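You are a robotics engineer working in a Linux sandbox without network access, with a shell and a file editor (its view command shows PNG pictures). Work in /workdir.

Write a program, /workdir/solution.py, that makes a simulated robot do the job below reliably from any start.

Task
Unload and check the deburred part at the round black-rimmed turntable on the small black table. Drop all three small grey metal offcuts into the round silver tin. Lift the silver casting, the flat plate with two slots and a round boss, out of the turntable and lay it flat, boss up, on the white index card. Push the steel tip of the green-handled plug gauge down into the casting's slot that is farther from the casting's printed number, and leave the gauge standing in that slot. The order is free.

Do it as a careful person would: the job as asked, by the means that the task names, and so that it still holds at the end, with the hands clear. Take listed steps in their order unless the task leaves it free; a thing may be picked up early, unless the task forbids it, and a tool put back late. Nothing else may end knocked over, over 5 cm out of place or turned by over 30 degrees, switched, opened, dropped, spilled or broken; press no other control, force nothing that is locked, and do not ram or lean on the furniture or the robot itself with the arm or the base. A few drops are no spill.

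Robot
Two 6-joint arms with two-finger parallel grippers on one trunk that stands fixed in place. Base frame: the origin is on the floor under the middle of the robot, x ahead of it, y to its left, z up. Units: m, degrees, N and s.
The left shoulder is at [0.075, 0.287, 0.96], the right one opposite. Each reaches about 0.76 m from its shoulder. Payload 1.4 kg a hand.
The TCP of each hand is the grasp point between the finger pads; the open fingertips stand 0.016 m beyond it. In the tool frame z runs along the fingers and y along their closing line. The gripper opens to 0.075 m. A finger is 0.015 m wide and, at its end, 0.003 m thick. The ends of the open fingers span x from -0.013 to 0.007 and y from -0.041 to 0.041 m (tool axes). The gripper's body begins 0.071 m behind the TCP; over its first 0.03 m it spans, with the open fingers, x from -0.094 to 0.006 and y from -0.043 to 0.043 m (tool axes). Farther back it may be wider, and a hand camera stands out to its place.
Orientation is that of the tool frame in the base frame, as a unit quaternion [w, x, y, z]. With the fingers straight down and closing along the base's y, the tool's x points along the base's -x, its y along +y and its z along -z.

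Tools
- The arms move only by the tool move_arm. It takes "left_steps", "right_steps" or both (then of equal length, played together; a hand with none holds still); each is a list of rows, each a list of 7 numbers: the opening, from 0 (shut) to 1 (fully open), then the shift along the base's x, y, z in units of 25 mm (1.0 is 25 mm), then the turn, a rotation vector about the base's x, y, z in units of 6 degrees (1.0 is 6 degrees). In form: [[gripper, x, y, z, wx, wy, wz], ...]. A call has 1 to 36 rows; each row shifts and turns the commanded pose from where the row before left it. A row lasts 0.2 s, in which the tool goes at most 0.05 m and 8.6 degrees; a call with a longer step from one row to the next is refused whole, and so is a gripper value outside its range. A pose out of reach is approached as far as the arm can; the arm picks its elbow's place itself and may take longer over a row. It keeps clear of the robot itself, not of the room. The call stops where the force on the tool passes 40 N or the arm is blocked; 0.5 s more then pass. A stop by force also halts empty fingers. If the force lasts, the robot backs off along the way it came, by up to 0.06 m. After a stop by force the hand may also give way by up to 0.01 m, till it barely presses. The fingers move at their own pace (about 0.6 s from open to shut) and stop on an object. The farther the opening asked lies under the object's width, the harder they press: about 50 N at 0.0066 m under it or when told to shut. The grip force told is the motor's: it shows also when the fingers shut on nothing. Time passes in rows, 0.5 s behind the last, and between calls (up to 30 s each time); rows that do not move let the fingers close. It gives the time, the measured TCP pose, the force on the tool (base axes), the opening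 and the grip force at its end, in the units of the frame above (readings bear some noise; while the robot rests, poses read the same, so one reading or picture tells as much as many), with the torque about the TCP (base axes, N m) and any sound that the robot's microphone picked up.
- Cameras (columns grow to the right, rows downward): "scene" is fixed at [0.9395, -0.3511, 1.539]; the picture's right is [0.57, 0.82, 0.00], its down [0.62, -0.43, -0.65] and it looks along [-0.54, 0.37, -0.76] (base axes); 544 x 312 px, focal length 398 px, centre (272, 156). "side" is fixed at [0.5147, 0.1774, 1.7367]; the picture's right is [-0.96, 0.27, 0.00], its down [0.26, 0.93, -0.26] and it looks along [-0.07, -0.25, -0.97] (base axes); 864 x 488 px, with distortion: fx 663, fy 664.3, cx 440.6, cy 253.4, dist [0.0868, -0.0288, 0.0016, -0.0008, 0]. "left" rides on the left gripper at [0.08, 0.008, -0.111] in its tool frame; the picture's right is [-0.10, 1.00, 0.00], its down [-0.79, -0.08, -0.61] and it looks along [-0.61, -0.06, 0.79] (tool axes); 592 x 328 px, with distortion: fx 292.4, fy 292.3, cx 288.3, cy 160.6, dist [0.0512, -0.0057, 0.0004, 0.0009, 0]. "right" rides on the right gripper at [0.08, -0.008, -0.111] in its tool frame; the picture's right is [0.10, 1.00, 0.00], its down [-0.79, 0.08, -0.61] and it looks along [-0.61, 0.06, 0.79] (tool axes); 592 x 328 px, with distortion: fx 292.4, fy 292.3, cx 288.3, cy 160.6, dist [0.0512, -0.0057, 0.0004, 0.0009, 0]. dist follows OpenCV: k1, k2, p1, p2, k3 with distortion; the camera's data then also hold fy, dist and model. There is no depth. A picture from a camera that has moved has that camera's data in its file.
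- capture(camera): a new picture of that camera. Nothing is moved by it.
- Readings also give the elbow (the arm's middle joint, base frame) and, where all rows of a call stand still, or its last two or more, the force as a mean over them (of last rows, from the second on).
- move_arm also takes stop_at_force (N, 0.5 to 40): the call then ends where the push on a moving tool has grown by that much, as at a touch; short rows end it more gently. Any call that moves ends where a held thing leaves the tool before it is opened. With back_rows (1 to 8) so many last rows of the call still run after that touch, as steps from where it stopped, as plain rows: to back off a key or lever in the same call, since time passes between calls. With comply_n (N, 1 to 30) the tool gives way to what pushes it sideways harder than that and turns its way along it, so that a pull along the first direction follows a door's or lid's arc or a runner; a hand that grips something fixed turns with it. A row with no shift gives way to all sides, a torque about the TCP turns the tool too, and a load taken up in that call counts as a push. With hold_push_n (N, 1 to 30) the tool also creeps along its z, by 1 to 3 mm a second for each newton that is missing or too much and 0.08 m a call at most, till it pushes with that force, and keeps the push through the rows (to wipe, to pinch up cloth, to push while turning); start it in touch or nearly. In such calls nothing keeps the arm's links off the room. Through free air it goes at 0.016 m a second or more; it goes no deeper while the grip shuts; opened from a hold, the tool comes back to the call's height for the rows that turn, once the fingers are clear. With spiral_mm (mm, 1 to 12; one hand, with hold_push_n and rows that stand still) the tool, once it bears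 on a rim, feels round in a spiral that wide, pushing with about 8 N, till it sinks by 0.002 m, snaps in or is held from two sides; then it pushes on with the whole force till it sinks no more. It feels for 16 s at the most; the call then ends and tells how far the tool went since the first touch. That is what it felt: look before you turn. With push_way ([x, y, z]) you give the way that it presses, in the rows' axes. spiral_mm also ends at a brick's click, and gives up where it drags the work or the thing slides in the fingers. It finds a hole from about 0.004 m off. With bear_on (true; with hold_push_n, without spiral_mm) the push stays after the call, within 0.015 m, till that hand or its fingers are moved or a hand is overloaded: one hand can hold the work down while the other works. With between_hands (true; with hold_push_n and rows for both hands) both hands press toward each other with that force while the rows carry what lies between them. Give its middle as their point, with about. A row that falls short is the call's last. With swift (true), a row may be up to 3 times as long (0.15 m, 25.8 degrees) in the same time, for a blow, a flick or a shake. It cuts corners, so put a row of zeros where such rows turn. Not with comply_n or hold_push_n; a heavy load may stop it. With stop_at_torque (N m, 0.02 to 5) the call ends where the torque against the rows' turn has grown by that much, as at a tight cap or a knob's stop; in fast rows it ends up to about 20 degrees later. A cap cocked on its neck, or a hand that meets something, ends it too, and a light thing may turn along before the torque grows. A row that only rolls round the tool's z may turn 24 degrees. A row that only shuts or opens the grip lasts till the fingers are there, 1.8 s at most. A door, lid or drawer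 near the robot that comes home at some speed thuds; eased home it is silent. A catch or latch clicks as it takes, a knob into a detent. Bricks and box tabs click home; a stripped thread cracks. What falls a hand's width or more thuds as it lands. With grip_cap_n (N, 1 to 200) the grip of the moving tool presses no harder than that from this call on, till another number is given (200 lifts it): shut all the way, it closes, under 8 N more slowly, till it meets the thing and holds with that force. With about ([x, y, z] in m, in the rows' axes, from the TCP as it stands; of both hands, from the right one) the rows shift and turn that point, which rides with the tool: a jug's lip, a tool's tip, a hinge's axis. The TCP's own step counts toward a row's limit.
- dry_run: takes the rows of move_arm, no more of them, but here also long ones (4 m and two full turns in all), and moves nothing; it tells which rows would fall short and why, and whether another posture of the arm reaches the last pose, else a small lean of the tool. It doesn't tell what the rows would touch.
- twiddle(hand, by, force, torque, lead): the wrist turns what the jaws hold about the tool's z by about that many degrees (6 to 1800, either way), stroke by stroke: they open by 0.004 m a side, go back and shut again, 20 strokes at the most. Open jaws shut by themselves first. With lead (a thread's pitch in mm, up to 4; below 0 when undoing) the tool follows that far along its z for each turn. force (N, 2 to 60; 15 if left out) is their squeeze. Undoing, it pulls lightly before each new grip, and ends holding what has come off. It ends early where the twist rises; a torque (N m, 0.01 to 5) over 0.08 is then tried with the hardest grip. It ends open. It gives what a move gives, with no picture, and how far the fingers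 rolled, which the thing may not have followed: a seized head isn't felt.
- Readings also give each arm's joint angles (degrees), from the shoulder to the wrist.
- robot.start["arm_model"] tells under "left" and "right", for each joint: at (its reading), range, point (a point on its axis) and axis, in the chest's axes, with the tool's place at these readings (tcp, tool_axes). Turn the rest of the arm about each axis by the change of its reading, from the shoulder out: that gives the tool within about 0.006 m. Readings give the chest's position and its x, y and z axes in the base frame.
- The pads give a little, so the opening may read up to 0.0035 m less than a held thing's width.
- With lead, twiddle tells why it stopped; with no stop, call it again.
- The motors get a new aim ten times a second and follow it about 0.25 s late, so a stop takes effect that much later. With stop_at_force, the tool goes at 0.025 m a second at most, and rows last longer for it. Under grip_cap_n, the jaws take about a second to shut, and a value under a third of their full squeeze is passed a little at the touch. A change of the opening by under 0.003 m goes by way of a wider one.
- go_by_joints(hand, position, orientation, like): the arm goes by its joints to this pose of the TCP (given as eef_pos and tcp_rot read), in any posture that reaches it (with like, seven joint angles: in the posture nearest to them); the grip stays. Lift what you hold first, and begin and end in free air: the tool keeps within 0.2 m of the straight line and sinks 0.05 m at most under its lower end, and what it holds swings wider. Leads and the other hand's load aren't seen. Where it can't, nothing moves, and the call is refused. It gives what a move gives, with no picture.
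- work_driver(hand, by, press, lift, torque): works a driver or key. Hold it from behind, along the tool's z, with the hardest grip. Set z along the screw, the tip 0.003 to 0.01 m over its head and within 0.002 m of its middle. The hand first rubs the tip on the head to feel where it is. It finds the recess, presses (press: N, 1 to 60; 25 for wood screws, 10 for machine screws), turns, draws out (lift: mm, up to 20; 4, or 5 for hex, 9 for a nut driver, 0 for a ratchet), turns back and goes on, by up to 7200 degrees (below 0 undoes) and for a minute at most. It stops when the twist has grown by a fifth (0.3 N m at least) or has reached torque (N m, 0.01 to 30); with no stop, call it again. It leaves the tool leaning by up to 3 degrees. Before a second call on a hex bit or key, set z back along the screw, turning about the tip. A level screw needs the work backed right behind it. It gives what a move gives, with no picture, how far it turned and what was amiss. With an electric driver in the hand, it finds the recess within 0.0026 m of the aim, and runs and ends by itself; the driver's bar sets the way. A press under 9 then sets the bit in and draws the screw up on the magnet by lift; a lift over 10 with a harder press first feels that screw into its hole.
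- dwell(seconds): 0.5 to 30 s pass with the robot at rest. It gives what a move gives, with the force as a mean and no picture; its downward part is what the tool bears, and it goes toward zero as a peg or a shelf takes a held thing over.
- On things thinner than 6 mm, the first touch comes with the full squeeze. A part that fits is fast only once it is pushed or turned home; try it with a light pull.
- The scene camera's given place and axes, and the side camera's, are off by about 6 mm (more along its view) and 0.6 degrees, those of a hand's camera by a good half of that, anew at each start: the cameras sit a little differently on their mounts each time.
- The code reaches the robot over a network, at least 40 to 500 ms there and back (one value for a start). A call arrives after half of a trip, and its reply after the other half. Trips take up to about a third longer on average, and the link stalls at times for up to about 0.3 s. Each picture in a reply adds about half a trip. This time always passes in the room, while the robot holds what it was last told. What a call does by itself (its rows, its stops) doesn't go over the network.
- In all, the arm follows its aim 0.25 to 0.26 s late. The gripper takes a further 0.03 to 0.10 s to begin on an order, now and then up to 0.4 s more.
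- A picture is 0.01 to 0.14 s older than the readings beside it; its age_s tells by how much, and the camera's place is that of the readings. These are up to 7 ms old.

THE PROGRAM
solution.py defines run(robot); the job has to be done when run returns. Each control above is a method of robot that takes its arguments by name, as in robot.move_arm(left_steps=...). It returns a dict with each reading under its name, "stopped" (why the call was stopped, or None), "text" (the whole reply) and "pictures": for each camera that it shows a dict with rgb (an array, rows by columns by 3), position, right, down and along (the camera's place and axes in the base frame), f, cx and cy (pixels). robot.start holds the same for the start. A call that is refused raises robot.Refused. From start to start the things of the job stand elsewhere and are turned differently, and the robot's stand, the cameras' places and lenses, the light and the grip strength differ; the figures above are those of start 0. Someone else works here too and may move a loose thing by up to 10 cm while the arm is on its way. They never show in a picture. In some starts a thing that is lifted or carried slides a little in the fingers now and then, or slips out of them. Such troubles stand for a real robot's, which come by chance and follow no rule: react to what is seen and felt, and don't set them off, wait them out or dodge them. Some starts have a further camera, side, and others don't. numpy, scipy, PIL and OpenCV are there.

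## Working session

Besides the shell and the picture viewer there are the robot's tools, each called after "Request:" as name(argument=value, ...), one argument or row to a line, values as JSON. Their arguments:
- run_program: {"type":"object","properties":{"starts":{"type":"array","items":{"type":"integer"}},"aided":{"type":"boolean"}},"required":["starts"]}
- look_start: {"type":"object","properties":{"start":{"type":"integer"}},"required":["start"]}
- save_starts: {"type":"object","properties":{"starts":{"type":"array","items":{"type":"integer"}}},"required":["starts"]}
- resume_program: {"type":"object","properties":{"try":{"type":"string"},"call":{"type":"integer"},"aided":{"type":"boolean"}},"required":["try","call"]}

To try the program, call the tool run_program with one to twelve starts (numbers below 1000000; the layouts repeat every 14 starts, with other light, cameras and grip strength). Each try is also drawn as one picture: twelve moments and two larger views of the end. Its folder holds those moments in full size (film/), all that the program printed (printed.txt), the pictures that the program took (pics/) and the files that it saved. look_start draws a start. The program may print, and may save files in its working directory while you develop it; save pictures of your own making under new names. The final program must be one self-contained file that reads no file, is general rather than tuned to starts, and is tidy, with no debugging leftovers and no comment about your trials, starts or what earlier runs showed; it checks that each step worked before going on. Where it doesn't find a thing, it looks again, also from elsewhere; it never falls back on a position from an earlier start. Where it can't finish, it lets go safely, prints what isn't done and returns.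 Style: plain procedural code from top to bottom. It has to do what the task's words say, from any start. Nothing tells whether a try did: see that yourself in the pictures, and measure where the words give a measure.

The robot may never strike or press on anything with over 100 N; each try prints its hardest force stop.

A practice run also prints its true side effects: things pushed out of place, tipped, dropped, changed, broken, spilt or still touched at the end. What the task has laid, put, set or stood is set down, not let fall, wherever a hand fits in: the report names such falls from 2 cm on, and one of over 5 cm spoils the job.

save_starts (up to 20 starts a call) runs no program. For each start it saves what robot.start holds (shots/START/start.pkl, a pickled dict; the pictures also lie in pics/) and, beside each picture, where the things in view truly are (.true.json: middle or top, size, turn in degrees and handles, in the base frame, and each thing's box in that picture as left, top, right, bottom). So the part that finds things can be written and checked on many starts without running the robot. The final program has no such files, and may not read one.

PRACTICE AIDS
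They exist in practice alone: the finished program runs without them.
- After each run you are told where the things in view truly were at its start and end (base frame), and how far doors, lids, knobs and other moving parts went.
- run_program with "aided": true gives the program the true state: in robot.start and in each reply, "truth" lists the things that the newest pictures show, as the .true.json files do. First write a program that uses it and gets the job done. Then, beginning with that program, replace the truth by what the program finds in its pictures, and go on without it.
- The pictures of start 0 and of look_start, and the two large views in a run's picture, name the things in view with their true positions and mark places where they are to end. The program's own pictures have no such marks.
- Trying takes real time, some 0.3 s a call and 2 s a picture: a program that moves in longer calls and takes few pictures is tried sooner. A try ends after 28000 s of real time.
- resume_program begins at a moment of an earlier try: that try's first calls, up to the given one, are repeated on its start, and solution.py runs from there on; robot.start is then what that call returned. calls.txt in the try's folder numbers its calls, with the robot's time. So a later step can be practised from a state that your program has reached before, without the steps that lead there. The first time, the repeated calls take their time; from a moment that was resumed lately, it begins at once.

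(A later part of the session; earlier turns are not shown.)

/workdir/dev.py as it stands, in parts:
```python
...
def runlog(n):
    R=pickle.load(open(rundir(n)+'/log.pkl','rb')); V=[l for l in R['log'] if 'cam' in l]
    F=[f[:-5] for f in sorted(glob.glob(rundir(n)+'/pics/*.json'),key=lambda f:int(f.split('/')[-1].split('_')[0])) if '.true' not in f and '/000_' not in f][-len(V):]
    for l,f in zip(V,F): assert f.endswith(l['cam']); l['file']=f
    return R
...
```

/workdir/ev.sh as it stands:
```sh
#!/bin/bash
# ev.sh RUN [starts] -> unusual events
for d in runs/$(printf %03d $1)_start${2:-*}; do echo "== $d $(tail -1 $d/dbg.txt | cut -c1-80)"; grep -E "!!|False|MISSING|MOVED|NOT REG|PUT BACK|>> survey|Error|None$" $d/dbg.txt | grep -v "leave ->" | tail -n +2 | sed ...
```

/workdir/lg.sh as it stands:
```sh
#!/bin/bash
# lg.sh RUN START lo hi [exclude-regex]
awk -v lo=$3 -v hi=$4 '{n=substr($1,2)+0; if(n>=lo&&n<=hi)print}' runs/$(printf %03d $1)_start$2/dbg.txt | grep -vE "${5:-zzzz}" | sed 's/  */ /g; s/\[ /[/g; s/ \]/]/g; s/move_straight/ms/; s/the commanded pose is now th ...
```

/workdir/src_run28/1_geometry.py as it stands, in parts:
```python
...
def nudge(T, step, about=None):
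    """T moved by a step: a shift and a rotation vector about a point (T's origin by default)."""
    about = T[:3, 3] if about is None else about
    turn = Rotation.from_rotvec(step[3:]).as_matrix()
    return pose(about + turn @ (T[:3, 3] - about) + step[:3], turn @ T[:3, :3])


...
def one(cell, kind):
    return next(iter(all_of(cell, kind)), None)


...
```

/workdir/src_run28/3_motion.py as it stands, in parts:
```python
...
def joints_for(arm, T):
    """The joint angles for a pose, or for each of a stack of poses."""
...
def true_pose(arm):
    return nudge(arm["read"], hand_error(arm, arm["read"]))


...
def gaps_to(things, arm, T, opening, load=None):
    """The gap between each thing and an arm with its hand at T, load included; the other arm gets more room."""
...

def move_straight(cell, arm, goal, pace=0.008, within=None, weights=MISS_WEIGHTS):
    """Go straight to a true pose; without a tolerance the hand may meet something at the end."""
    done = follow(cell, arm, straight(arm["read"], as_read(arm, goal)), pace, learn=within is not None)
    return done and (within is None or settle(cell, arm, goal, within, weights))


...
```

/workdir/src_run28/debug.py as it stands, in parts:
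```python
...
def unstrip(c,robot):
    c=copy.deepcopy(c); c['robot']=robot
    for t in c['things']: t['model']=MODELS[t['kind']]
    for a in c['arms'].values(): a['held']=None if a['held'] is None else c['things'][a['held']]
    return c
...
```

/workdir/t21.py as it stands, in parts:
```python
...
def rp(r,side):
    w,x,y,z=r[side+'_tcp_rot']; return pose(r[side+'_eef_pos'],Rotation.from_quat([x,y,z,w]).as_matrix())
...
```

Request:
run_program(
  starts=[19,28,29,30,32,33,34,36],
)

```text
start 19: the program ran to its end; ended at 471 s after 251 calls; force stops 0; side effects: none; picture: runs/028_start19/film.png
truly, at the start (base frame, m): sprue offcut middle [0.509, -0.156, 0.744], turned -135.0 degrees; offcut tin middle [0.499, 0.018, 0.765], turned -135.0 degrees; sprue offcut middle [0.603, -0.178, 0.744], turned -116.0 degrees; sprue offcut middle [0.514, 0.126, 0.744], turned -150.0 degrees; finished casting middle [0.654, 0.1, 0.819], turned -135.0 degrees; index card middle [0.585, -0.055, 0.741], turned -117.0 degrees; plug gauge middle [0.523, -0.216, 0.747], turned -85.0 degrees; deburred slot top [0.659, 0.133, 0.797], turned -135.0 degrees
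truly, at the end (base frame, m): sprue offcut middle [0.496, 0.037, 0.753], turned -88.0 degrees; offcut tin middle [0.499, 0.018, 0.765], turned -135.0 degrees; sprue offcut middle [0.52, 0.019, 0.752], turned -171.0 degrees; sprue offcut middle [0.497, 0.02, 0.748], turned 143.0 degrees; finished casting middle [0.573, -0.074, 0.765], turned -171.0 degrees; index card middle [0.585, -0.055, 0.741], turned -117.0 degrees; plug gauge middle [0.604, -0.049, 0.785], turned 115.0 degrees; deburred slot top [0.595, -0.05, 0.742], turned -171.0 degrees
truly, parts that move: black turntable turns from 0 (shut) to 360 (open) degrees: -0 at the start, -0 to -0 on the way, -0 at the end
Done: the offcuts are in the tin, the casting is on the card, the gauge stands in its slot.

start 28: the program ran to its end; ended at 428 s after 235 calls; force stops 0; side effects: none; picture: runs/028_start28/film.png
truly, at the start (base frame, m): sprue offcut middle [0.509, -0.227, 0.744], turned -135.0 degrees; offcut tin middle [0.499, -0.053, 0.765], turned -135.0 degrees; sprue offcut middle [0.512, -0.181, 0.744], turned -115.0 degrees; sprue offcut middle [0.507, 0.11, 0.744], turned 6.0 degrees; finished casting middle [0.654, 0.029, 0.819], turned -135.0 degrees; index card middle [0.575, -0.169, 0.741], turned -85.0 degrees; plug gauge middle [0.523, -0.287, 0.747], turned -85.0 degrees; deburred slot top [0.659, 0.062, 0.797], turned -135.0 degrees; black turntable middle [0.656, 0.03, 0.763], turned to -0.0 degrees (shut 0.0, open 360.0)
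truly, at the end (base frame, m): sprue offcut middle [0.525, -0.054, 0.748], turned -173.0 degrees; offcut tin middle [0.499, -0.053, 0.765], turned -135.0 degrees; sprue offcut middle [0.488, -0.052, 0.756], turned -178.0 degrees; sprue offcut middle [0.497, -0.056, 0.748], turned -61.0 degrees; finished casting middle [0.571, -0.165, 0.765], turned -111.0 degrees; index card middle [0.575, -0.169, 0.741], turned -85.0 degrees; plug gauge middle [0.563, -0.13, 0.785], turned 111.0 degrees; deburred slot top [0.561, -0.134, 0.742], turned -111.0 degrees
truly, parts that move: black turntable turns from 0 (shut) to 360 (open) degrees: -0 at the start, -0 to -0 on the way, -0 at the end
Done: the offcuts are in the tin, the casting is on the card, the gauge stands in its slot.

start 29: the program ran to its end; ended at 487 s after 261 calls; force stops 0; side effects: none; picture: runs/028_start29/film.png
truly, at the start (base frame, m): sprue offcut middle [0.534, -0.11, 0.744], turned 133.0 degrees; offcut tin middle [0.534, 0.053, 0.765], turned -135.0 degrees; sprue offcut middle [0.522, -0.042, 0.744], turned 114.0 degrees; sprue offcut middle [0.558, 0.197, 0.744], turned -105.0 degrees; finished casting middle [0.69, 0.136, 0.819], turned -135.0 degrees; index card middle [0.624, -0.062, 0.741], turned 63.0 degrees; plug gauge middle [0.559, -0.18, 0.747], turned -85.0 degrees; deburred slot top [0.694, 0.168, 0.797], turned -135.0 degrees; black turntable middle [0.691, 0.136, 0.763], turned to -0.0 degrees (shut 0.0, open 360.0)
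truly, at the end (base frame, m): sprue offcut middle [0.554, 0.047, 0.751], turned -169.0 degrees; offcut tin middle [0.534, 0.053, 0.765], turned -135.0 degrees; sprue offcut middle [0.552, 0.067, 0.748], turned -159.0 degrees; sprue offcut middle [0.531, 0.054, 0.748], turned -19.0 degrees; finished casting middle [0.616, -0.064, 0.765], turned -100.0 degrees; index card middle [0.624, -0.061, 0.741], turned 63.0 degrees; plug gauge middle [0.601, -0.035, 0.785], turned 116.0 degrees; deburred slot top [0.601, -0.035, 0.742], turned -100.0 degrees
truly, parts that move: black turntable turns from 0 (shut) to 360 (open) degrees: -0 at the start, -0 to -0 on the way, -0 at the end; console emergency stop button slides from 0 (shut) to 6 (open) mm: 0 at the start, 0 to 0 on the way, 0 at the end
Done: the offcuts are in the tin, the casting is on the card, the gauge stands in its slot.

start 30: the program ran to its end; ended at 440 s after 224 calls; force stops 0; side effects: none; picture: runs/028_start30/film.png
truly, at the start (base frame, m): sprue offcut middle [0.473, -0.191, 0.744], turned -135.0 degrees; offcut tin middle [0.463, -0.018, 0.765], turned -135.0 degrees; sprue offcut middle [0.461, -0.157, 0.744], turned -147.0 degrees; sprue offcut middle [0.465, 0.092, 0.744], turned 174.0 degrees; finished casting middle [0.619, 0.065, 0.819], turned -135.0 degrees; index card middle [0.54, -0.134, 0.741], turned -85.0 degrees; plug gauge middle [0.488, -0.251, 0.747], turned -85.0 degrees; deburred slot top [0.623, 0.098, 0.797], turned -135.0 degrees; black turntable middle [0.62, 0.066, 0.763], turned to -0.0 degrees (shut 0.0, open 360.0)
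truly, at the end (base frame, m): sprue offcut middle [0.462, 0.007, 0.748], turned -109.0 degrees; offcut tin middle [0.463, -0.018, 0.765], turned -135.0 degrees; sprue offcut middle [0.455, -0.039, 0.748], turned -129.0 degrees; sprue offcut middle [0.464, -0.021, 0.748], turned 137.0 degrees; finished casting middle [0.539, -0.134, 0.765], turned -105.0 degrees; index card middle [0.539, -0.134, 0.741], turned -85.0 degrees; plug gauge middle [0.527, -0.103, 0.785], turned 118.0 degrees; deburred slot top [0.526, -0.105, 0.742], turned -105.0 degrees; black turntable middle [0.62, 0.066, 0.763], turned to 0.0 degrees (shut 0.0, open 360.0)
truly, parts that move: black turntable turns from 0 (shut) to 360 (open) degrees: -0 at the start, -0 to -0 on the way, 0 at the end; console emergency stop button slides from 0 (shut) to 6 (open) mm: 0 at the start, 0 to 0 on the way, 0 at the end
Done: the offcuts are in the tin, the casting is on the card, the gauge stands in its slot.

start 32: the program ran to its end; ended at 539 s after 281 calls; force stops 0; side effects: none; picture: runs/028_start32/film.png
truly, at the start (base frame, m): sprue offcut middle [0.46, -0.194, 0.744], turned -73.0 degrees; offcut tin middle [0.463, -0.018, 0.765], turned -135.0 degrees; sprue offcut middle [0.475, -0.133, 0.744], turned 76.0 degrees; sprue offcut middle [0.484, 0.12, 0.744], turned 103.0 degrees; finished casting middle [0.619, 0.065, 0.819], turned -135.0 degrees; index card middle [0.54, -0.134, 0.741], turned -85.0 degrees; plug gauge middle [0.488, -0.251, 0.747], turned -85.0 degrees; deburred slot top [0.623, 0.098, 0.797], turned -135.0 degrees; black turntable middle [0.62, 0.066, 0.763], turned to -0.0 degrees (shut 0.0, open 360.0)
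truly, at the end (base frame, m): sprue offcut middle [0.456, -0.035, 0.748], turned 36.0 degrees; offcut tin middle [0.463, -0.018, 0.765], turned -135.0 degrees; sprue offcut middle [0.486, 0.0, 0.748], turned -51.0 degrees; sprue offcut middle [0.464, -0.02, 0.748], turned 139.0 degrees; finished casting middle [0.541, -0.133, 0.765], turned -105.0 degrees; index card middle [0.539, -0.133, 0.741], turned -85.0 degrees; plug gauge middle [0.529, -0.102, 0.785], turned 12.0 degrees; deburred slot top [0.528, -0.104, 0.742], turned -105.0 degrees; black turntable middle [0.62, 0.066, 0.763], turned to 0.0 degrees (shut 0.0, open 360.0)
truly, parts that move: black turntable turns from 0 (shut) to 360 (open) degrees: -0 at the start, -0 to -0 on the way, 0 at the end; console emergency stop button slides from 0 (shut) to 6 (open) mm: 0 at the start, 0 to 0 on the way, 0 at the end
Done: the offcuts are in the tin, the casting is on the card, the gauge stands in its slot.

start 33: the program ran to its end; ended at 426 s after 237 calls; force stops 0; side effects: none; picture: runs/028_start33/film.png
truly, at the start (base frame, m): sprue offcut middle [0.509, -0.156, 0.744], turned -135.0 degrees; offcut tin middle [0.499, 0.018, 0.765], turned -135.0 degrees; sprue offcut middle [0.603, -0.178, 0.744], turned -116.0 degrees; sprue offcut middle [0.514, 0.126, 0.744], turned -150.0 degrees; finished casting middle [0.654, 0.1, 0.819], turned -135.0 degrees; index card middle [0.585, -0.055, 0.741], turned -117.0 degrees; plug gauge middle [0.523, -0.216, 0.747], turned -85.0 degrees; deburred slot top [0.659, 0.133, 0.797], turned -135.0 degrees; black turntable middle [0.656, 0.101, 0.763], turned to -0.0 degrees (shut 0.0, open 360.0)
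truly, at the end (base frame, m): sprue offcut middle [0.522, 0.005, 0.748], turned -100.0 degrees; offcut tin middle [0.499, 0.018, 0.765], turned -135.0 degrees; sprue offcut middle [0.493, 0.038, 0.748], turned -91.0 degrees; sprue offcut middle [0.497, 0.015, 0.748], turned 144.0 degrees; finished casting middle [0.58, -0.076, 0.765], turned -101.0 degrees; index card middle [0.585, -0.055, 0.741], turned -117.0 degrees; plug gauge middle [0.565, -0.049, 0.785], turned 116.0 degrees; deburred slot top [0.565, -0.048, 0.742], turned -101.0 degrees
truly, parts that move: black turntable turns from 0 (shut) to 360 (open) degrees: -0 at the start, -0 to -0 on the way, -0 at the end
Done: the offcuts are in the tin, the casting is on the card, the gauge stands in its slot.

start 34: the program ran to its end; ended at 512 s after 277 calls; force stops 0; side effects: none; picture: runs/028_start34/film.png
truly, at the start (base frame, m): sprue offcut middle [0.544, -0.191, 0.744], turned -135.0 degrees; offcut tin middle [0.534, -0.018, 0.765], turned -135.0 degrees; sprue offcut middle [0.541, -0.147, 0.744], turned 29.0 degrees; sprue offcut middle [0.542, 0.105, 0.744], turned 92.0 degrees; finished casting middle [0.69, 0.065, 0.819], turned -135.0 degrees; index card middle [0.61, -0.134, 0.741], turned -85.0 degrees; plug gauge middle [0.559, -0.251, 0.747], turned -85.0 degrees; deburred slot top [0.694, 0.098, 0.797], turned -135.0 degrees
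truly, at the end (base frame, m): sprue offcut middle [0.548, -0.022, 0.748], turned -166.0 degrees; offcut tin middle [0.522, -0.026, 0.765], turned -134.0 degrees; sprue offcut middle [0.53, -0.028, 0.748], turned 7.0 degrees; sprue offcut middle [0.507, -0.039, 0.748], turned -167.0 degrees; finished casting middle [0.602, -0.137, 0.765], turned -133.0 degrees; index card middle [0.61, -0.133, 0.741], turned -85.0 degrees; plug gauge middle [0.606, -0.102, 0.785], turned 111.0 degrees; deburred slot top [0.604, -0.105, 0.742], turned -133.0 degrees
truly, parts that move: black turntable turns from 0 (shut) to 360 (open) degrees: -0 at the start, -0 to -0 on the way, -0 at the end; console emergency stop button slides from 0 (shut) to 6 (open) mm: 0 at the start, 0 to 0 on the way, 0 at the end
Done: the offcuts are in the tin, the casting is on the card, the gauge stands in its slot.

start 36: the program ran to its end; ended at 571 s after 274 calls; force stops 0; side effects: none; picture: runs/028_start36/film.png
truly, at the start (base frame, m): sprue offcut middle [0.546, 0.017, 0.744], turned -125.0 degrees; offcut tin middle [0.498, 0.088, 0.765], turned -135.0 degrees; sprue offcut middle [0.497, -0.072, 0.744], turned 58.0 degrees; sprue offcut middle [0.523, 0.2, 0.744], turned 179.0 degrees; finished casting middle [0.654, 0.171, 0.819], turned -135.0 degrees; index card middle [0.624, -0.024, 0.741], turned 102.0 degrees; plug gauge middle [0.523, -0.145, 0.747], turned -85.0 degrees; deburred slot top [0.659, 0.204, 0.797], turned -135.0 degrees; black turntable middle [0.656, 0.172, 0.763], turned to -0.0 degrees (shut 0.0, open 360.0)
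truly, at the end (base frame, m): sprue offcut middle [0.498, 0.087, 0.748], turned -146.0 degrees; offcut tin middle [0.498, 0.088, 0.765], turned -135.0 degrees; sprue offcut middle [0.499, 0.113, 0.748], turned 120.0 degrees; sprue offcut middle [0.521, 0.086, 0.748], turned 172.0 degrees; finished casting middle [0.6, -0.024, 0.765], turned -85.0 degrees; index card middle [0.624, -0.024, 0.741], turned 102.0 degrees; plug gauge middle [0.578, 0.001, 0.785], turned 117.0 degrees; deburred slot top [0.578, 0.0, 0.742], turned -85.0 degrees
truly, parts that move: black turntable turns from 0 (shut) to 360 (open) degrees: -0 at the start, -0 to -0 on the way, 0 at the end
Done: the offcuts are in the tin, the casting is on the card, the gauge stands in its slot.
```

```bash
cd /workdir; N=16 ./ev.sh 28; cat runs/028_start34/printed.txt | tail -5; ls runs/028_start34
```

```text
== runs/028_start19 [251]  clock 471s real 1171s cpu 177s
[49] MISSING offcut 0.00/43 
[49] MOVED
[49] approach -> False
[49] take offcut False w 33.7 F [-5.6 0.1 1.1]
== runs/028_start28 [235]  clock 427s real 1030s cpu 168s
== runs/028_start29 [261]  clock 486s real 1165s cpu 173s
[99] view left e [ 0.9 2.3 -3.4] [ 1. 0.2 -1.1] d [0. 0. 0.] [0. 0. 0.] NOT REGISTERED tab 0.20/146 cas 0.78/459
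== runs/028_start30 [224]  clock 440s real 1079s cpu 176s
== runs/028_start32 [281]  clock 538s real 1282s cpu 193s
[184] !! stopped in row 9 (right hand): the held thing left the tool; the commanded pose is now the measured one
[185] travel right False n 2 to [ 514. -104. 855.] miss [-31.3 -97.9 -16.2] [-88.5 8.4 56.1] F [-1.2 0.1 -1.5] w 0.0
[185] bring_gauge -> False
[185] >> survey
[202] MISSING gauge 0.02/184 
== runs/028_start33 [237]  clock 426s real 1036s cpu 166s
== runs/028_start34 [277]  clock 511s real 1216s cpu 193s
[80] MOVED
[80] approach -> False
[80] take casting False w 60.0 F [-2.2 0.1 1.5]
[117] view left e [ -4.6 2.3 -15. ] [-0. 3.2 1.6] d [0. 0. 0.] [0. 0. 0.] NOT REGISTERED tab 0.00/65 cas 0.11/448
== runs/028_start36 [274]  clock 570s real 1275s cpu 188s
[17] MISSING offcut -0.02/46 
[18] approach -> False
[18] take offcut False w 33.8 F [ 4.6 -0.2 -1.1]
[61] >> survey
Done: the offcuts are in the tin, the casting is on the card, the gauge stands in its slot.
calls.txt
dbg.txt
film
film.png
log.pkl
pics
printed.txt
solution.py
```

View /workdir/runs/028_start34/film.png

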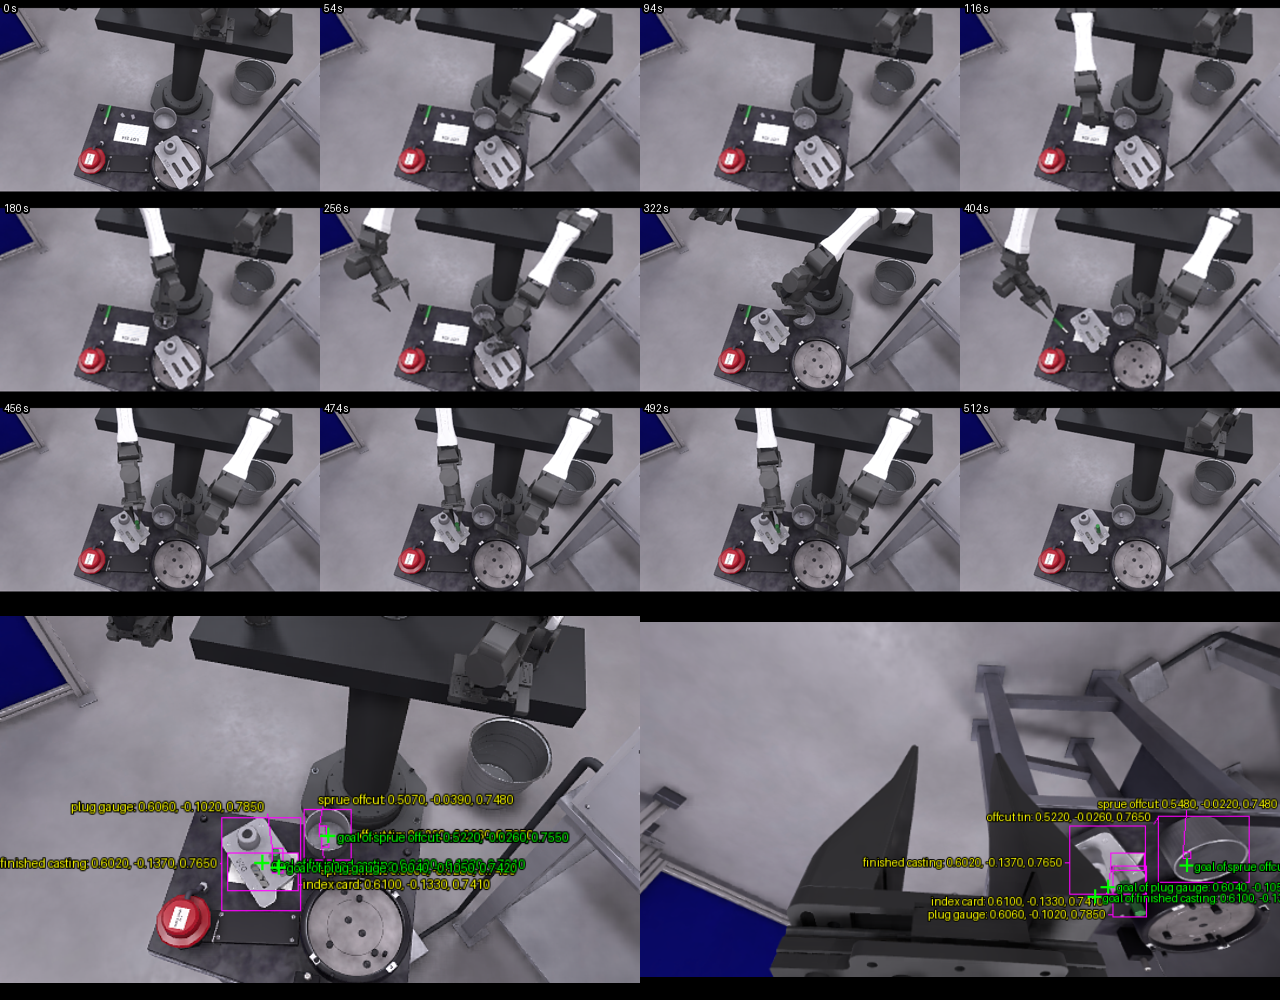

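```bash
cd /workdir && ./lg.sh 28 34 56 125 "confirm|ink" | cut -c1-170
```

```text
[57] ms right True n 1 to [536. -198. 778.] miss [-0. -0.3 0.1] [-0.1 -0.1 0.3] F [-2.7 -0.3 1.] w 34.0
[58] view right e [-8.4 -2.1 -1.3] [1.7 -1.4 -2.1] d [0. 0.4 0.6] [-0. 0. -0.] tab 0.62/311 tin 0.58/36 car 1.00/64 gau 0.56/87 off 0.42/44
[59] ms right True n 1 to [536. -196. 758.] miss [0.2 0.8 0.7] [0.2 -0.1 -0.1] F [-0.6 -0.5 1.8] w 34.0
[59] approach -> True
[60] take offcut True w 11.8 F [-2. -0.2 1.1]
[61] ms right True n 1 to [533. -199. 816.] miss [-1.2 -1. -7.7] [-0.2 0.7 0.2] F [0.2 -0.3 -1.6] w 11.8
[61] plan_drop 18.3s ['[537. -21. 769.] az 6 lean 40 side 0', 0.07, '[0. 0. 0.]']
[62] travel right True n 1 to [537. -21. 839.] miss [-0.6 -2.1 -3.5] [-0.4 0.4 0.1] F [-3.4 -2.9 1.7] w 11.8
[63] view right e [-8.7 -3.6 0.6] [2.6 -0.7 -1.1] d [-0.2 -0.2 0.9] [0.1 -0.1 0.1] tab 0.62/436 cas 0.80/96 tin 0.96/158 car 0.95/65 off 0.01/18
[69] ms right True n 6 to [537. -21. 769.] miss [-1.7 0.3 -1.2] [-0.3 -0.2 0.2] F [6.5 3.7 4.3] w 11.8
[71] ms right True n 1 to [537. -21. 839.] miss [-12.9 -9.6 -18.2] [-2.5 4. 0.] F [-1.5 -0.2 -2.2] w 24.1
[71] left 0
[71] >> place_casting
[71] plan_casting_grasp 4.3s ['left', '[647. 25. 828.] az -45 lean 65 side 4']
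[71] plan_casting_place 0.1s [0.272, ['[583. -183. 777.] az -20 lean 65 side 0']]
[71] plan_watch 11.3s ['[516. -299. 854.] az 62 lean 48 side 0']
[73] travel right True n 2 to [516. -299. 854.] miss [-0.7 -0.7 -1.6] [0.8 1.2 0.8] F [-4.2 2.9 -0.5] w 24.1
[76] travel left True n 2 to [628. 43. 868.] miss [0.6 -1. -1.5] [-0.5 0.6 -0.8] F [-3.2 0.6 0.9] w 23.9
[78] view left e [-5.3 -3.4 -10.3] [-1.5 3. 0.7] d [1. -4.3 -0.5] [-0.4 -0.6 -0.7] tab 0.52/134 cas 0.88/201 tin 0.45/17 car 0.88/19 gau 0.51/38
[80] MOVED
[80] . table [684. 62. 740.] sure 0.00 
[80] . casting [681. 60. 819.] sure 0.84 
[80] . tin [514. -29. 764.] sure 0.82 
[80] . card [603. -137. 740.] sure 0.99 
[80] . gauge [551. -255. 747.] sure 0.63 
[80] approach -> False
[80] take casting False w 60.0 F [-2.2 0.1 1.5]
[80] plan_casting_grasp 2.9s ['left', '[647. 25. 828.] az -45 lean 55 side 4']
[80] plan_casting_place 0.8s [1.474, ['[560. -179. 777.] az -40 lean 55 side -0']]
[81] travel left True n 1 to [270. 192. 980.] miss [1.3 -1.3 1.2] [-0.3 -0.4 -0.2] F [3.6 -2. 1.1] w 60.0
[81] plan_watch 11.5s ['[577. -337. 856.] az 47 lean 48 side 0']
[82] travel right True n 1 to [577. -337. 856.] miss [-2.1 1.2 -1.9] [-0. 0.6 0.4] F [-8.9 3.2 1.] w 75.2
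[83] travel left True n 1 to [631. 39. 868.] miss [1.5 0.3 2.] [-0.3 -0.1 0.1] F [-4.9 2.2 3.1] w 60.0
[84] view left e [-7. -2.3 -9.1] [-1.3 3. 1.4] d [-0.8 0.5 0.6] [0.1 0.1 0.2] tab 0.60/186 cas 0.85/219 tin 0.71/13 car 0.97/43 gau 0.61/41
[88] ms left True n 2 to [639. 32. 847.] miss [-1.1 -0.5 -1.3] [0.2 0.2 0.2] F [-1.7 1.4 1.4] w 60.0
[89] view left e [-6.8 0. -9.4] [-1.4 2.8 1.6] d [0.1 2. -0.2] [-0.1 -0.1 0.2] tab 0.51/147 cas 0.81/404 tin 0.66/34 car 0.91/69 gau 0.43/39
[96] ms left True n 7 to [646. 24. 827.] miss [-0.5 0.3 -0.5] [0.5 0.7 0.1] F [-2.9 1.8 1.4] w 60.0
[96] approach -> True
[97] take casting True w 39.5 F [-3.9 3.5 0.5]
[102] ms left True n 5 to [644. 26. 858.] miss [-0.2 1.7 -6.5] [-0.4 0.5 0.9] F [0.4 -0.4 -8.6] w 39.5
[103] view left e [-9.6 0.7 -13.] [-1.1 3.8 1.8] d [-1. 0.1 -0.2] [-0. 0.3 0.1] tab 0.47/99 cas 0.69/437 tin 0.47/10 car 1.04/53 gau 0.49/38
[105] measure_load True sup ['0.79/448', '0.83/120', '0.60/51'] grip [-0.3 0. 1.6] [-0.4 1.2 0.1] w 39.5
[105] >> set_down_casting
[105] plan_casting_place 1.3s [1.432, ['[562. -179. 778.] az -35 lean 55 side -0']]
[116] travel left True n 11 to [562. -179. 853.] miss [-0.1 -0.7 -0.3] [0.3 -0.1 -0.2] F [0. 0.8 -5.1] w 39.2
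[117] view left e [-4.6 2.3 -15.] [-0. 3.2 1.6] d [0. 0. 0.] [0. 0. 0.] NOT REGISTERED tab 0.00/65 cas 0.11/448
[118] view right e [-9.4 -4.7 5.3] [1.7 -1. -1.] d [0.3 0.6 3.] [-0.2 -0.2 0.2] tab 0.66/340 cas 0.21/103 tin 0.72/87 car 1.00/67 gau 0.61/37
[120] measure_load True sup ['0.83/399', '0.75/111', '0.62/103', '0.82/33'] grip [6.2 0.3 1.] [3.8 0.6 0.4] w 39.2
[120] plan_casting_place 1.8s [1.475, ['[561. -181. 782.] az -37 lean 56 side 1']]
```

```bash
cd /workdir && cat > t38.py <<'EOF'
from t21 import *
run,side,lo,hi=sys.argv[1],sys.argv[2],int(sys.argv[3]),int(sys.argv[4])
R=runlog(run); L=[l for l in R['log'] if l['call']<lo and 'cam' in l][-1]; c=unstrip(L['cell']); A=c['arms'][side]; C=A['command']
print('bias',A['bias'],'fr',A['friction'])
for k,a,r in R['moves']:
    if L['call']<k<=hi and side+'_steps' in a:
        for row in a[side+'_steps']: C=nudge(C,np.r_[np.array(row[1:4])*.025,np.radians(row[4:])*6])
        A['read']=rp(r,side); T=true_pose(A)
        g=gaps_to([one(c,'tin')],A,T,r[side+'_gripper_width'])
        print(k,len(a[side+'_steps']),'true',(T[:3,3]*1e3).round(),'q',joints_for(A,A['read']).round(1),'cmd-q',(joints_for(A,C)-joints_for(A,A['read'])).round(1),'F',r[side+'_wrist_force'],'gap',(g*1e3).round(1))
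EOF
python3 t38.py 28:34 right 59 62; python3 t38.py 28:34 right 64 73
```

```text
bias [-0.12  0.05  0.32 -0.32 -0.07 -0.12] fr [0.23 0.48 0.18 0.13 0.36 0.21]
59 5 true [ 536. -196.  759.] q [ 14.2  67.9  34.9  72.5  -3.8 -38. ] cmd-q [ 0.1  0.7  0.4 -0.3 -0.2 -0.4] F [-0.6, -0.5, 1.8] gap [42.1]
60 1 true [ 535. -195.  756.] q [ 14.3  67.8  35.7  71.8  -3.7 -38. ] cmd-q [-0.   0.7 -0.4  0.4 -0.4 -0.4] F [-2.0, -0.2, 1.1] gap [38.3]
61 8 true [ 531. -200.  809.] q [ 13.9  64.1  30.9  81.1  -3.8 -38.6] cmd-q [-0.3 -1.3  0.1 -0.  -0.2 -0.2] F [0.2, -0.3, -1.6] gap [50.]
62 16 true [536. -23. 836.] q [34.  48.9 59.5 37.  18.4 20. ] cmd-q [ 0.2  0.4  0.3 -0.5  0.4  0.4] F [-3.4, -2.9, 1.7] gap [30.8]
bias [-0.06 -0.04  0.14 -0.36  0.06 -0.02] fr [0.27 0.42 0.18 0.17 0.3  0.37]
64 11 true [540. -18. 777.] q [34.1 55.  63.5 25.3 18.4 20.5] cmd-q [ 0.2  1.   0.5 -0.1  0.4  0.2] F [0.1, -0.5, 2.7] gap [7.]
65 3 true [542. -18. 776.] q [34.2 55.1 63.8 24.3 18.9 20.1] cmd-q [ 0.   1.4  0.6  0.9 -0.1 -0.2] F [-3.1, -3.5, 3.7] gap [5.6]
66 3 true [543. -17. 776.] q [34.2 55.3 63.6 24.1 19.1 20.6] cmd-q [ 0.1  1.6  0.8  1.4 -0.3  0.1] F [-2.4, -3.2, 4.5] gap [4.6]
67 4 true [543. -17. 775.] q [34.2 55.5 63.2 24.5 19.3 20.6] cmd-q [ 0.   1.7  1.2  2.7 -0.6 -0.3] F [-1.5, -1.5, 4.3] gap [4.3]
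68 4 true [543. -18. 775.] q [34.2 55.5 63.3 24.5 19.1 20.2] cmd-q [ 0.1  1.8  1.2  3.5 -0.7 -0.2] F [-3.6, -2.4, 3.9] gap [4.6]
69 3 true [535. -21. 768.] q [34.3 55.5 64.2 25.2 18.7 20.2] cmd-q [-0.   1.7  1.1  3.3 -0.6 -0.1] F [6.5, 3.7, 4.3] gap [10.6]
70 1 true [529. -25. 760.] q [34.3 56.1 64.  27.  18.8 20.1] cmd-q [ 0.   1.1  1.3  1.6 -0.7 -0. ] F [2.5, 1.6, 3.4] gap [2.1]
71 9 true [524. -31. 821.] q [34.  50.1 59.3 40.3 18.3 20.3] cmd-q [-0.2 -1.4  0.   0.  -0.4  0.2] F [-1.5, -0.2, -2.2] gap [16.6]
72 20 true [ 499. -296.  840.] q [ -9.9  37.9  77.7  51.8 -43.4 -65.9] cmd-q [-0.4  0.6 -0.6  0.7 -0.8 -0.7] F [-4.1, 2.2, -0.1] gap [50.]
73 6 true [ 515. -300.  852.] q [-10.3  38.3  74.7  52.1 -44.5 -67.6] cmd-q [-0.1  0.2 -0.5  0.4 -0.4 -0.4] F [-4.2, 2.9, -0.5] gap [50.]
```

```bash
cd /workdir && cat ov.py; python3 ov.py 28:34 63,78,84 3 tin 0.07; grep -n "plan_drop" runs/028_start34/dbg.txt; grep -n "^def hand_model" -A32 src/1_geometry.py; grep -n "tin=\|offcut=\|OFFCUT\|TIN" src/1_geometry.py
```

```text
from dev import *
n=sys.argv[1]; calls=[int(x) for x in sys.argv[2].split(',')]; k=float(sys.argv[3]) if len(sys.argv)>3 else 1
L={l['call']:l for l in runlog(n)['log'] if 'cam' in l}; ims=[]
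for c in calls:
    v,cell=logview(n,L[c]); box=None
    if L[c]['cam'] in('scene','side'): box=apply(one(cell,'table')['T'],prism(TABLE_TOP,0,100)/1000)
    if len(sys.argv)>4: t=one(cell,sys.argv[4]); box=middle(t)+np.array(list(product((-1,1),repeat=3)))*(float(sys.argv[5]) if len(sys.argv)>5 else .05)
    ims.append(overlay(v,cell['things'],k,box))
save('v/a.png',sheet(ims,min(len(ims),max(1,1400//max(i.shape[1] for i in ims)))))
40:[23]    plan_drop 5.2s ['[524. -17. 782.] az -35 lean 24 side 0', 0.06, '[0. 0. 0.]']
59:[45]    plan_drop 15.5s ['[530. -22. 775.] az 6 lean 24 side 0', 0.07, '[0. 0. 0.]']
77:[61]    plan_drop 18.3s ['[537. -21. 769.] az 6 lean 40 side 0', 0.07, '[0. 0. 0.]']
233:def hand_model(opening_mm):
234-    """Two pieces of each finger, the body, the wrist and the camera on its stalk, in the tool frame."""
235-    end = [(7, 0, 15), (7, 3, 15), (-7, 0, 16), (-7, 3, 16)]
236-    waist = [(7, 0, -10), (7, 7, -10), (-34, 1, -10), (-34, 7, -10)]
237-    root = [(7, 0, -60), (7, 27, -58), (-72, 2, -42), (-91, 2, -54), (-91, 20, -60), (-91, 2, -60)]
238-    half = opening_mm / 2
239-    hulls = [(np.array(part) + [0, half, 0]) * [1, side, 1] for part in (end + waist, waist + root) for side in (1, -1)]
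240-    hulls += [prism(rectangle(-44, 0, 100, 2 * max(half + 28, 48)), -100, -62),
241-              prism(circle(-46, 0, 36, 8), -205, -100),
242-              prism(rectangle(28, 0, 90, 24), -120, -104),
243-              apply(pose((85, 0, -117)) @ turned("y", -38), prism(rectangle(0, 0, 26, 42), -15, 13))]
244-    hand = model([], hulls)
245-    hand["points"] = np.r_[surface_points(hand["solids"][:2], 0.005), surface_points(hand["solids"][2:], 0.014)]
246-    return hand
247-
248-
249-TABLE_TOP = np.array([(-205.7, 92.3), (-176.9, -374.8), (119.1, -355.9), (152, 115.1)])
250-PLATE = 0.015
251-BOSS = np.array([0.0483, 0.0004, 0.030])
252-SLOT = np.array([-0.026, 0.020, PLATE])
253-HANDLE_MIDDLE = 0.057
254-OFFCUT_OUTLINE = np.array([(-11.3, -7), (11.3, -7), (7.4, 7), (-7.4, 7)])
255-MODELS = dict(table=table_model(), casting=casting_model(), tin=tin_model(), gauge=gauge_model(),
256-              card=model([marking(rectangle(0, 0, 127, 76), 2, BRIGHT_INSIDE)], []),
257-              air=model([], [prism(TABLE_TOP, 0, 50)]),
258-              offcut=model([walls(OFFCUT_OUTLINE, -4, 4)], [prism(OFFCUT_OUTLINE, -4, 4)]))
259-SURFACES = {kind: surface_points(MODELS[kind]["solids"], 0.007) for kind in ("casting", "tin", "gauge", "offcut")}
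260-SURFACES["card"] = along_edges(MODELS["card"]["edges"], 0.007)[0]
261-
262-
263-def new_thing(kind, T):
264-    return dict(kind=kind, model=MODELS[kind], T=T, sure=True)
265-
254:OFFCUT_OUTLINE = np.array([(-11.3, -7), (11.3, -7), (7.4, 7), (-7.4, 7)])
255:MODELS = dict(table=table_model(), casting=casting_model(), tin=tin_model(), gauge=gauge_model(),
258:              offcut=model([walls(OFFCUT_OUTLINE, -4, 4)], [prism(OFFCUT_OUTLINE, -4, 4)]))
```

View /workdir/v/a.png

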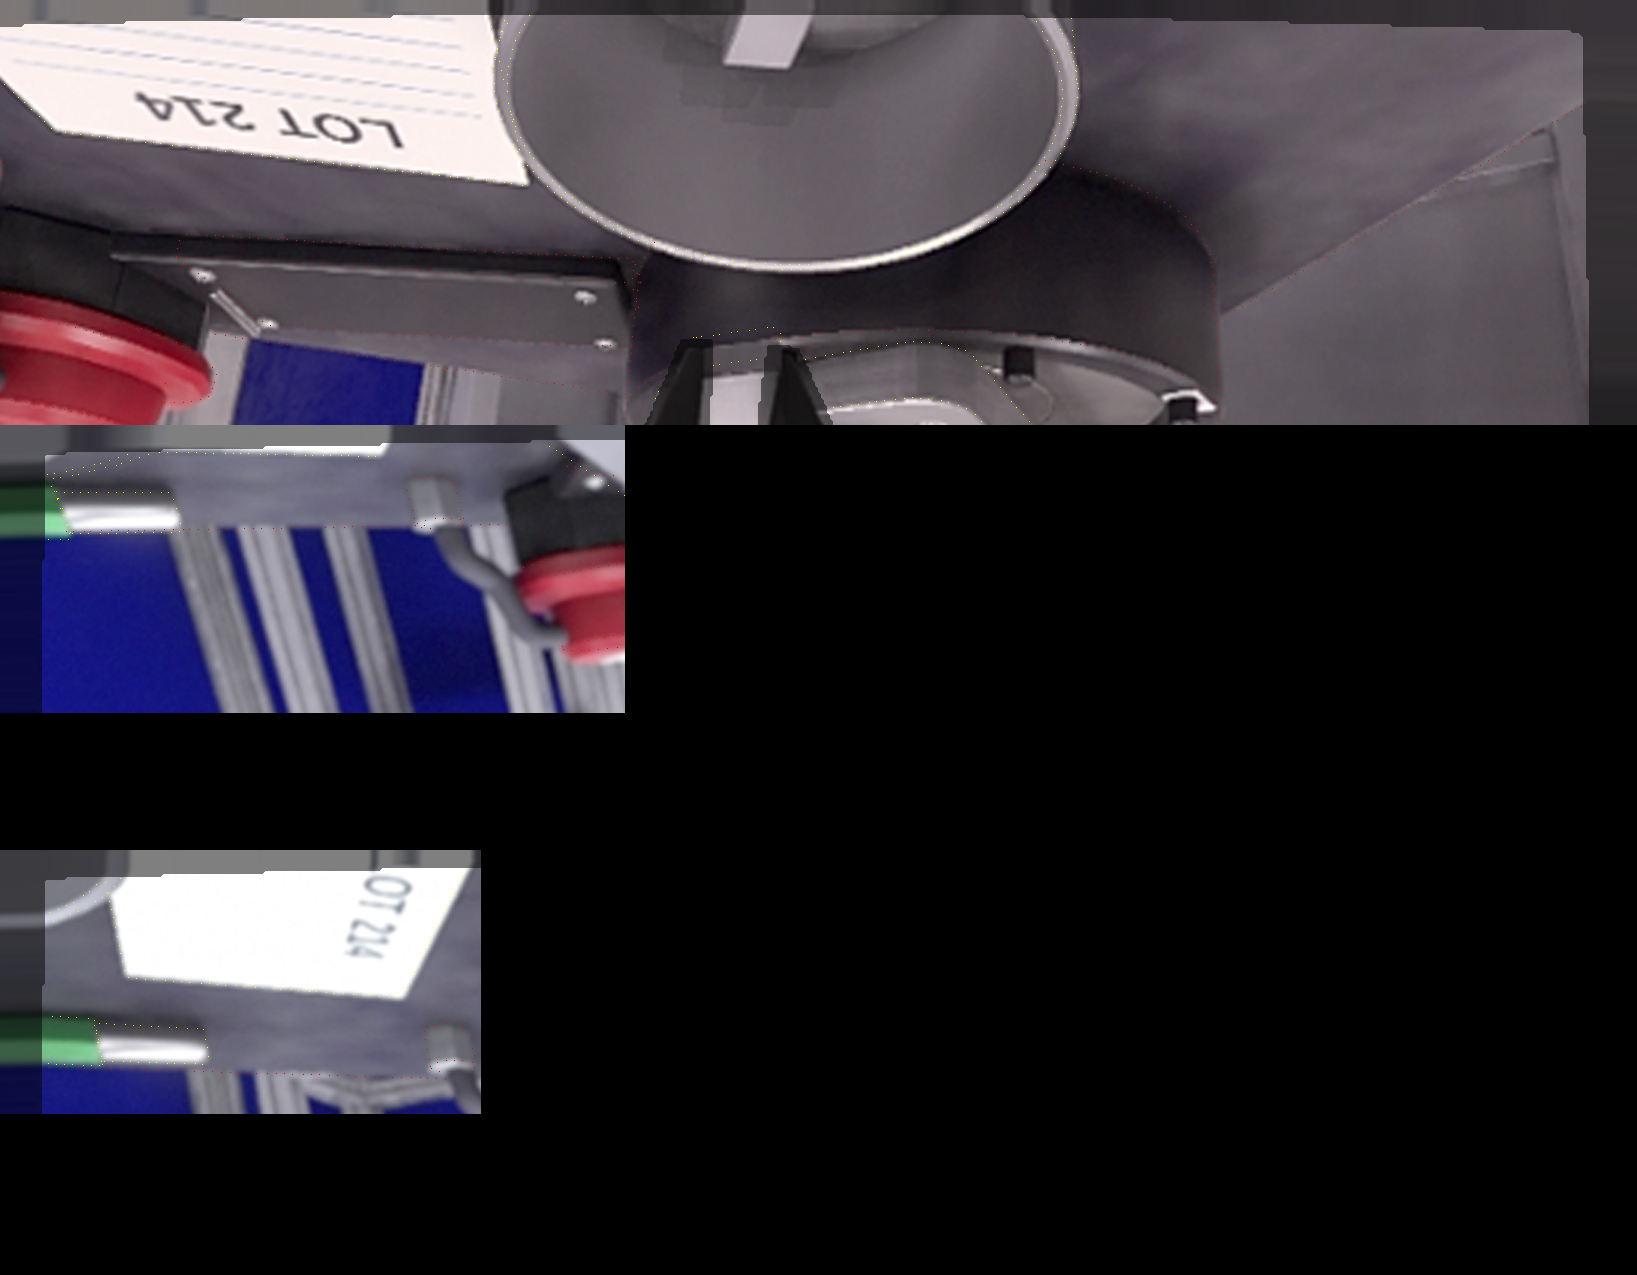

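```bash
cd /workdir && for d in runs/028_start*; do echo $d; grep -A8 "plan_drop" $d/dbg.txt | grep -E "plan_drop|move_straight" | sed 's/  */ /g; s/\[ /[/g; s/move_straight/ms/' | awk '/plan_drop/{print; k=0; next} k<1{print; k++}' | cut -c1-120; done; grep -n "^def tin_model" -A12 src/1_geometry.py
```

```text
runs/028_start19
[21] plan_drop 5.8s ['[490. 20. 784.] az -33 lean 16 side 0', 0.06, '[0. 0. 0.]']
[24] ms left True n 1 to [490. 20. 783.] miss [-1.4 2.4 0.5] [0.1 0.2 -0.3] F [-0.9 1.3 1.6] w 11.8
[38] plan_drop 20.1s ['[493. 22. 773.] az 86 lean 32 side 0', 0.07, '[0. 0. 0.]']
[42] ms right True n 2 to [493. 22. 772.] miss [-1.7 -0.3 -1.2] [0.2 0.7 -0.2] F [-3.2 -1.3 3.2] w 12.1
[58] plan_drop 15.8s ['[501. 18. 771.] az 11 lean 40 side 0', 0.07, '[0. 0. 0.]']
[61] ms right True n 1 to [502. 19. 771.] miss [0.2 0.7 0.5] [0.2 -0.2 -0. ] F [-2.1 -1.6 1.9] w 11.7
runs/028_start28
[20] plan_drop 4.1s ['[489. -51. 774.] az -39 lean 24 side 0', 0.07, '[0. 0. 0.]']
[23] ms left True n 1 to [489. -51. 773.] miss [-2.6 0.2 1.1] [-0.2 -0. -0.2] F [4.8 -3.5 -0.7] w 12.0
[40] plan_drop 11.4s ['[481. -52. 774.] az 5 lean 8 side 0', 0.07, '[-0. 0. 0.]']
[43] ms right True n 1 to [481. -51. 774.] miss [-1.1 0.1 1.6] [-0.1 -0. -0.3] F [0.8 0.2 1.6] w 11.9
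[56] plan_drop 15.5s ['[501. -52. 769.] az 5 lean 40 side 0', 0.07, '[0. 0. 0.]']
[59] ms right True n 1 to [501. -52. 769.] miss [0.8 1.2 -0.6] [0. 0.1 -0.1] F [0.1 -0.8 1.8] w 12.1
runs/028_start29
[20] plan_drop 4.9s ['[534. 53. 782.] az -27 lean 16 side 0', 0.06, '[0. 0. 0.]']
[23] ms left True n 1 to [534. 53. 782.] miss [-0.7 -0.7 3.7] [-0.1 0.1 0.1] F [0. 1.3 1. ] w 12.1
[44] plan_drop 3.8s ['[542. 57. 770.] az 37 lean 40 side 0', 0.07, '[0. 0. 0.]']
[48] ms right True n 1 to [542. 58. 770.] miss [1.7 0.5 2.6] [0.3 -0.2 -0.1] F [0.1 0.6 1.2] w 12.1
[60] plan_drop 15.9s ['[545. 52. 771.] az 12 lean 40 side 0', 0.07, '[0. 0. 0.]']
[64] ms right True n 2 to [545. 52. 771.] miss [-0.5 0.9 -1.2] [-0.2 -0.3 0. ] F [-0.6 -0.6 2.2] w 12.2
runs/028_start30
[22] plan_drop 13.2s ['[453. -13. 774.] az -39 lean 24 side 0', 0.07, '[0. 0. 0.]']
[25] ms left True n 1 to [453. -14. 774.] miss [0.7 0.7 3.3] [-0.2 -0. -0. ] F [-1.4 -0.4 1.7] w 11.9
[45] plan_drop 17.0s ['[453. -27. 782.] az 61 lean 8 side 0', 0.06, '[-0. -0. 0.]']
[48] ms right True n 1 to [453. -27. 781.] miss [-0.6 -0.3 0.1] [0.2 -0.3 0.5] F [2.9 0.9 0.1] w 12.1
[60] plan_drop 14.2s ['[454. -6. 770.] az 86 lean 40 side 0', 0.07, '[0. 0. 0.]']
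[63] ms right True n 1 to [454. -6. 770.] miss [-0.4 0.1 1.4] [-0. -0.3 0.2] F [-0.5 -0.8 1.8] w 12.0
runs/028_start32
[27] plan_drop 1.8s ['[458. -9. 774.] az -38 lean 16 side 0', 0.07, '[-0. 0. 0.]']
[32] ms left True n 3 to [458. -9. 774.] miss [2.8 -0.5 0.7] [-0.3 -0.4 -0.2] F [-4.3 3.6 0. ] w 11.7
[47] plan_drop 21.6s ['[464. -13. 782.] az 11 lean 32 side 0', 0.06, '[0. 0. 0.]']
[50] ms right True n 1 to [465. -13. 782.] miss [-1.5 -0.7 -0.7] [0.1 0.1 0.2] F [0.3 -0.7 1.4] w 12.2
[65] plan_drop 17.2s ['[458. -22. 783.] az 36 lean 16 side 0', 0.06, '[-0. -0. 0.]']
[69] ms right True n 1 to [457. -21. 782.] miss [-1.2 0.3 -1.4] [-0.2 0.2 -0.4] F [-0.5 -0.8 2.2] w 12.0
runs/028_start33
[22] plan_drop 16.3s ['[493. 22. 774.] az -33 lean 24 side 0', 0.07, '[0. 0. 0.]']
[25] ms left True n 1 to [493. 22. 774.] miss [0.2 0.1 1.2] [-0.4 0.3 0.5] F [4.1 -3.2 -1. ] w 11.8
[39] plan_drop 11.4s ['[499. 19. 781.] az 11 lean 32 side 0', 0.06, '[0. 0. 0.]']
[42] ms right True n 1 to [499. 19. 781.] miss [-0.5 0.2 0.1] [0.1 -0. -0. ] F [0.9 0. 1.6] w 12.0
[56] plan_drop 13.0s ['[495. 28. 781.] az 86 lean 40 side 0', 0.06, '[0. 0. 0.]']
[60] ms right True n 1 to [495. 29. 781.] miss [-0. -2.1 0.6] [0. 0.1 -0. ] F [-2.1 0.5 2.9] w 11.8
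runs/028_start34
[23] plan_drop 5.2s ['[524. -17. 782.] az -35 lean 24 side 0', 0.06, '[0. 0. 0.]']
[26] ms left True n 1 to [524. -18. 782.] miss [1.1 -0.2 2.3] [-0.1 -0.4 0.2] F [-0.3 1.3 1.5] w 12.0
[45] plan_drop 15.5s ['[530. -22. 775.] az 6 lean 24 side 0', 0.07, '[0. 0. 0.]']
[49] ms right True n 1 to [530. -22. 774.] miss [0.3 0.3 1.8] [0.1 -0.3 -0.2] F [-2. -1.2 2. ] w 11.9
[61] plan_drop 18.3s ['[537. -21. 769.] az 6 lean 40 side 0', 0.07, '[0. 0. 0.]']
[69] ms right True n 6 to [537. -21. 769.] miss [-1.7 0.3 -1.2] [-0.3 -0.2 0.2] F [6.5 3.7 4.3] w 11.8
runs/028_start36
[38] plan_drop 6.2s ['[492. 85. 784.] az 42 lean 32 side 0', 0.06, '[0. 0. 0.]']
[43] ms right True n 2 to [491. 86. 784.] miss [-0.5 -0.5 -2.6] [-0.1 -0.2 -0. ] F [-4.1 -4.6 1.5] w 11.8
[56] plan_drop 4.9s ['[494. 96. 769.] az -268 lean 40 side 0', 0.07, '[0. 0. 0.]']
[59] ms right True n 1 to [494. 96. 769.] miss [0.2 -0.5 1.2] [-0. -0.1 -0.4] F [1.6 1.4 1.6] w 11.9
[93] plan_drop 5.6s ['[502. 88. 772.] az -1 lean 40 side 0', 0.07, '[0. 0. 0.]']
[96] ms left True n 1 to [502. 88. 772.] miss [0.4 -1.6 0.4] [-0.1 -0.2 -0.1] F [-0.8 -0.3 1.6] w 11.9
211:def tin_model():
212-    rings = [at_height(circle(0, 0, radius, 16), z) for radius, z in ((42, 0), (40, 0), (45.4, 49.5), (43.4, 49.5))]
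213-    outside = walls(circle(0, 0, 42.1), 0, 49.5, circle(0, 0, 45.2), foot=False)
214-    return model([outside, marking(circle(0, 0, 43.2), 49.5)],
215-                 [np.vstack([ring[[k - 2, k - 1, k]] for ring in rings]) for k in range(16)])
216-
217-
218-def gauge_model():
219-    """The origin is at the end of the steel tip, and z points along the handle."""
220-    return model([walls(circle(0, 0, 6.1, 24), 0, 29.5), walls(circle(0, 0, 7.6, 24), 29.5, 85, cue=GREEN)],
221-                 [prism(circle(0, 0, 6.1, 12), 0, 29.5), prism(circle(0, 0, 7.3, 12), 29.5, 85)])
222-
223-
```

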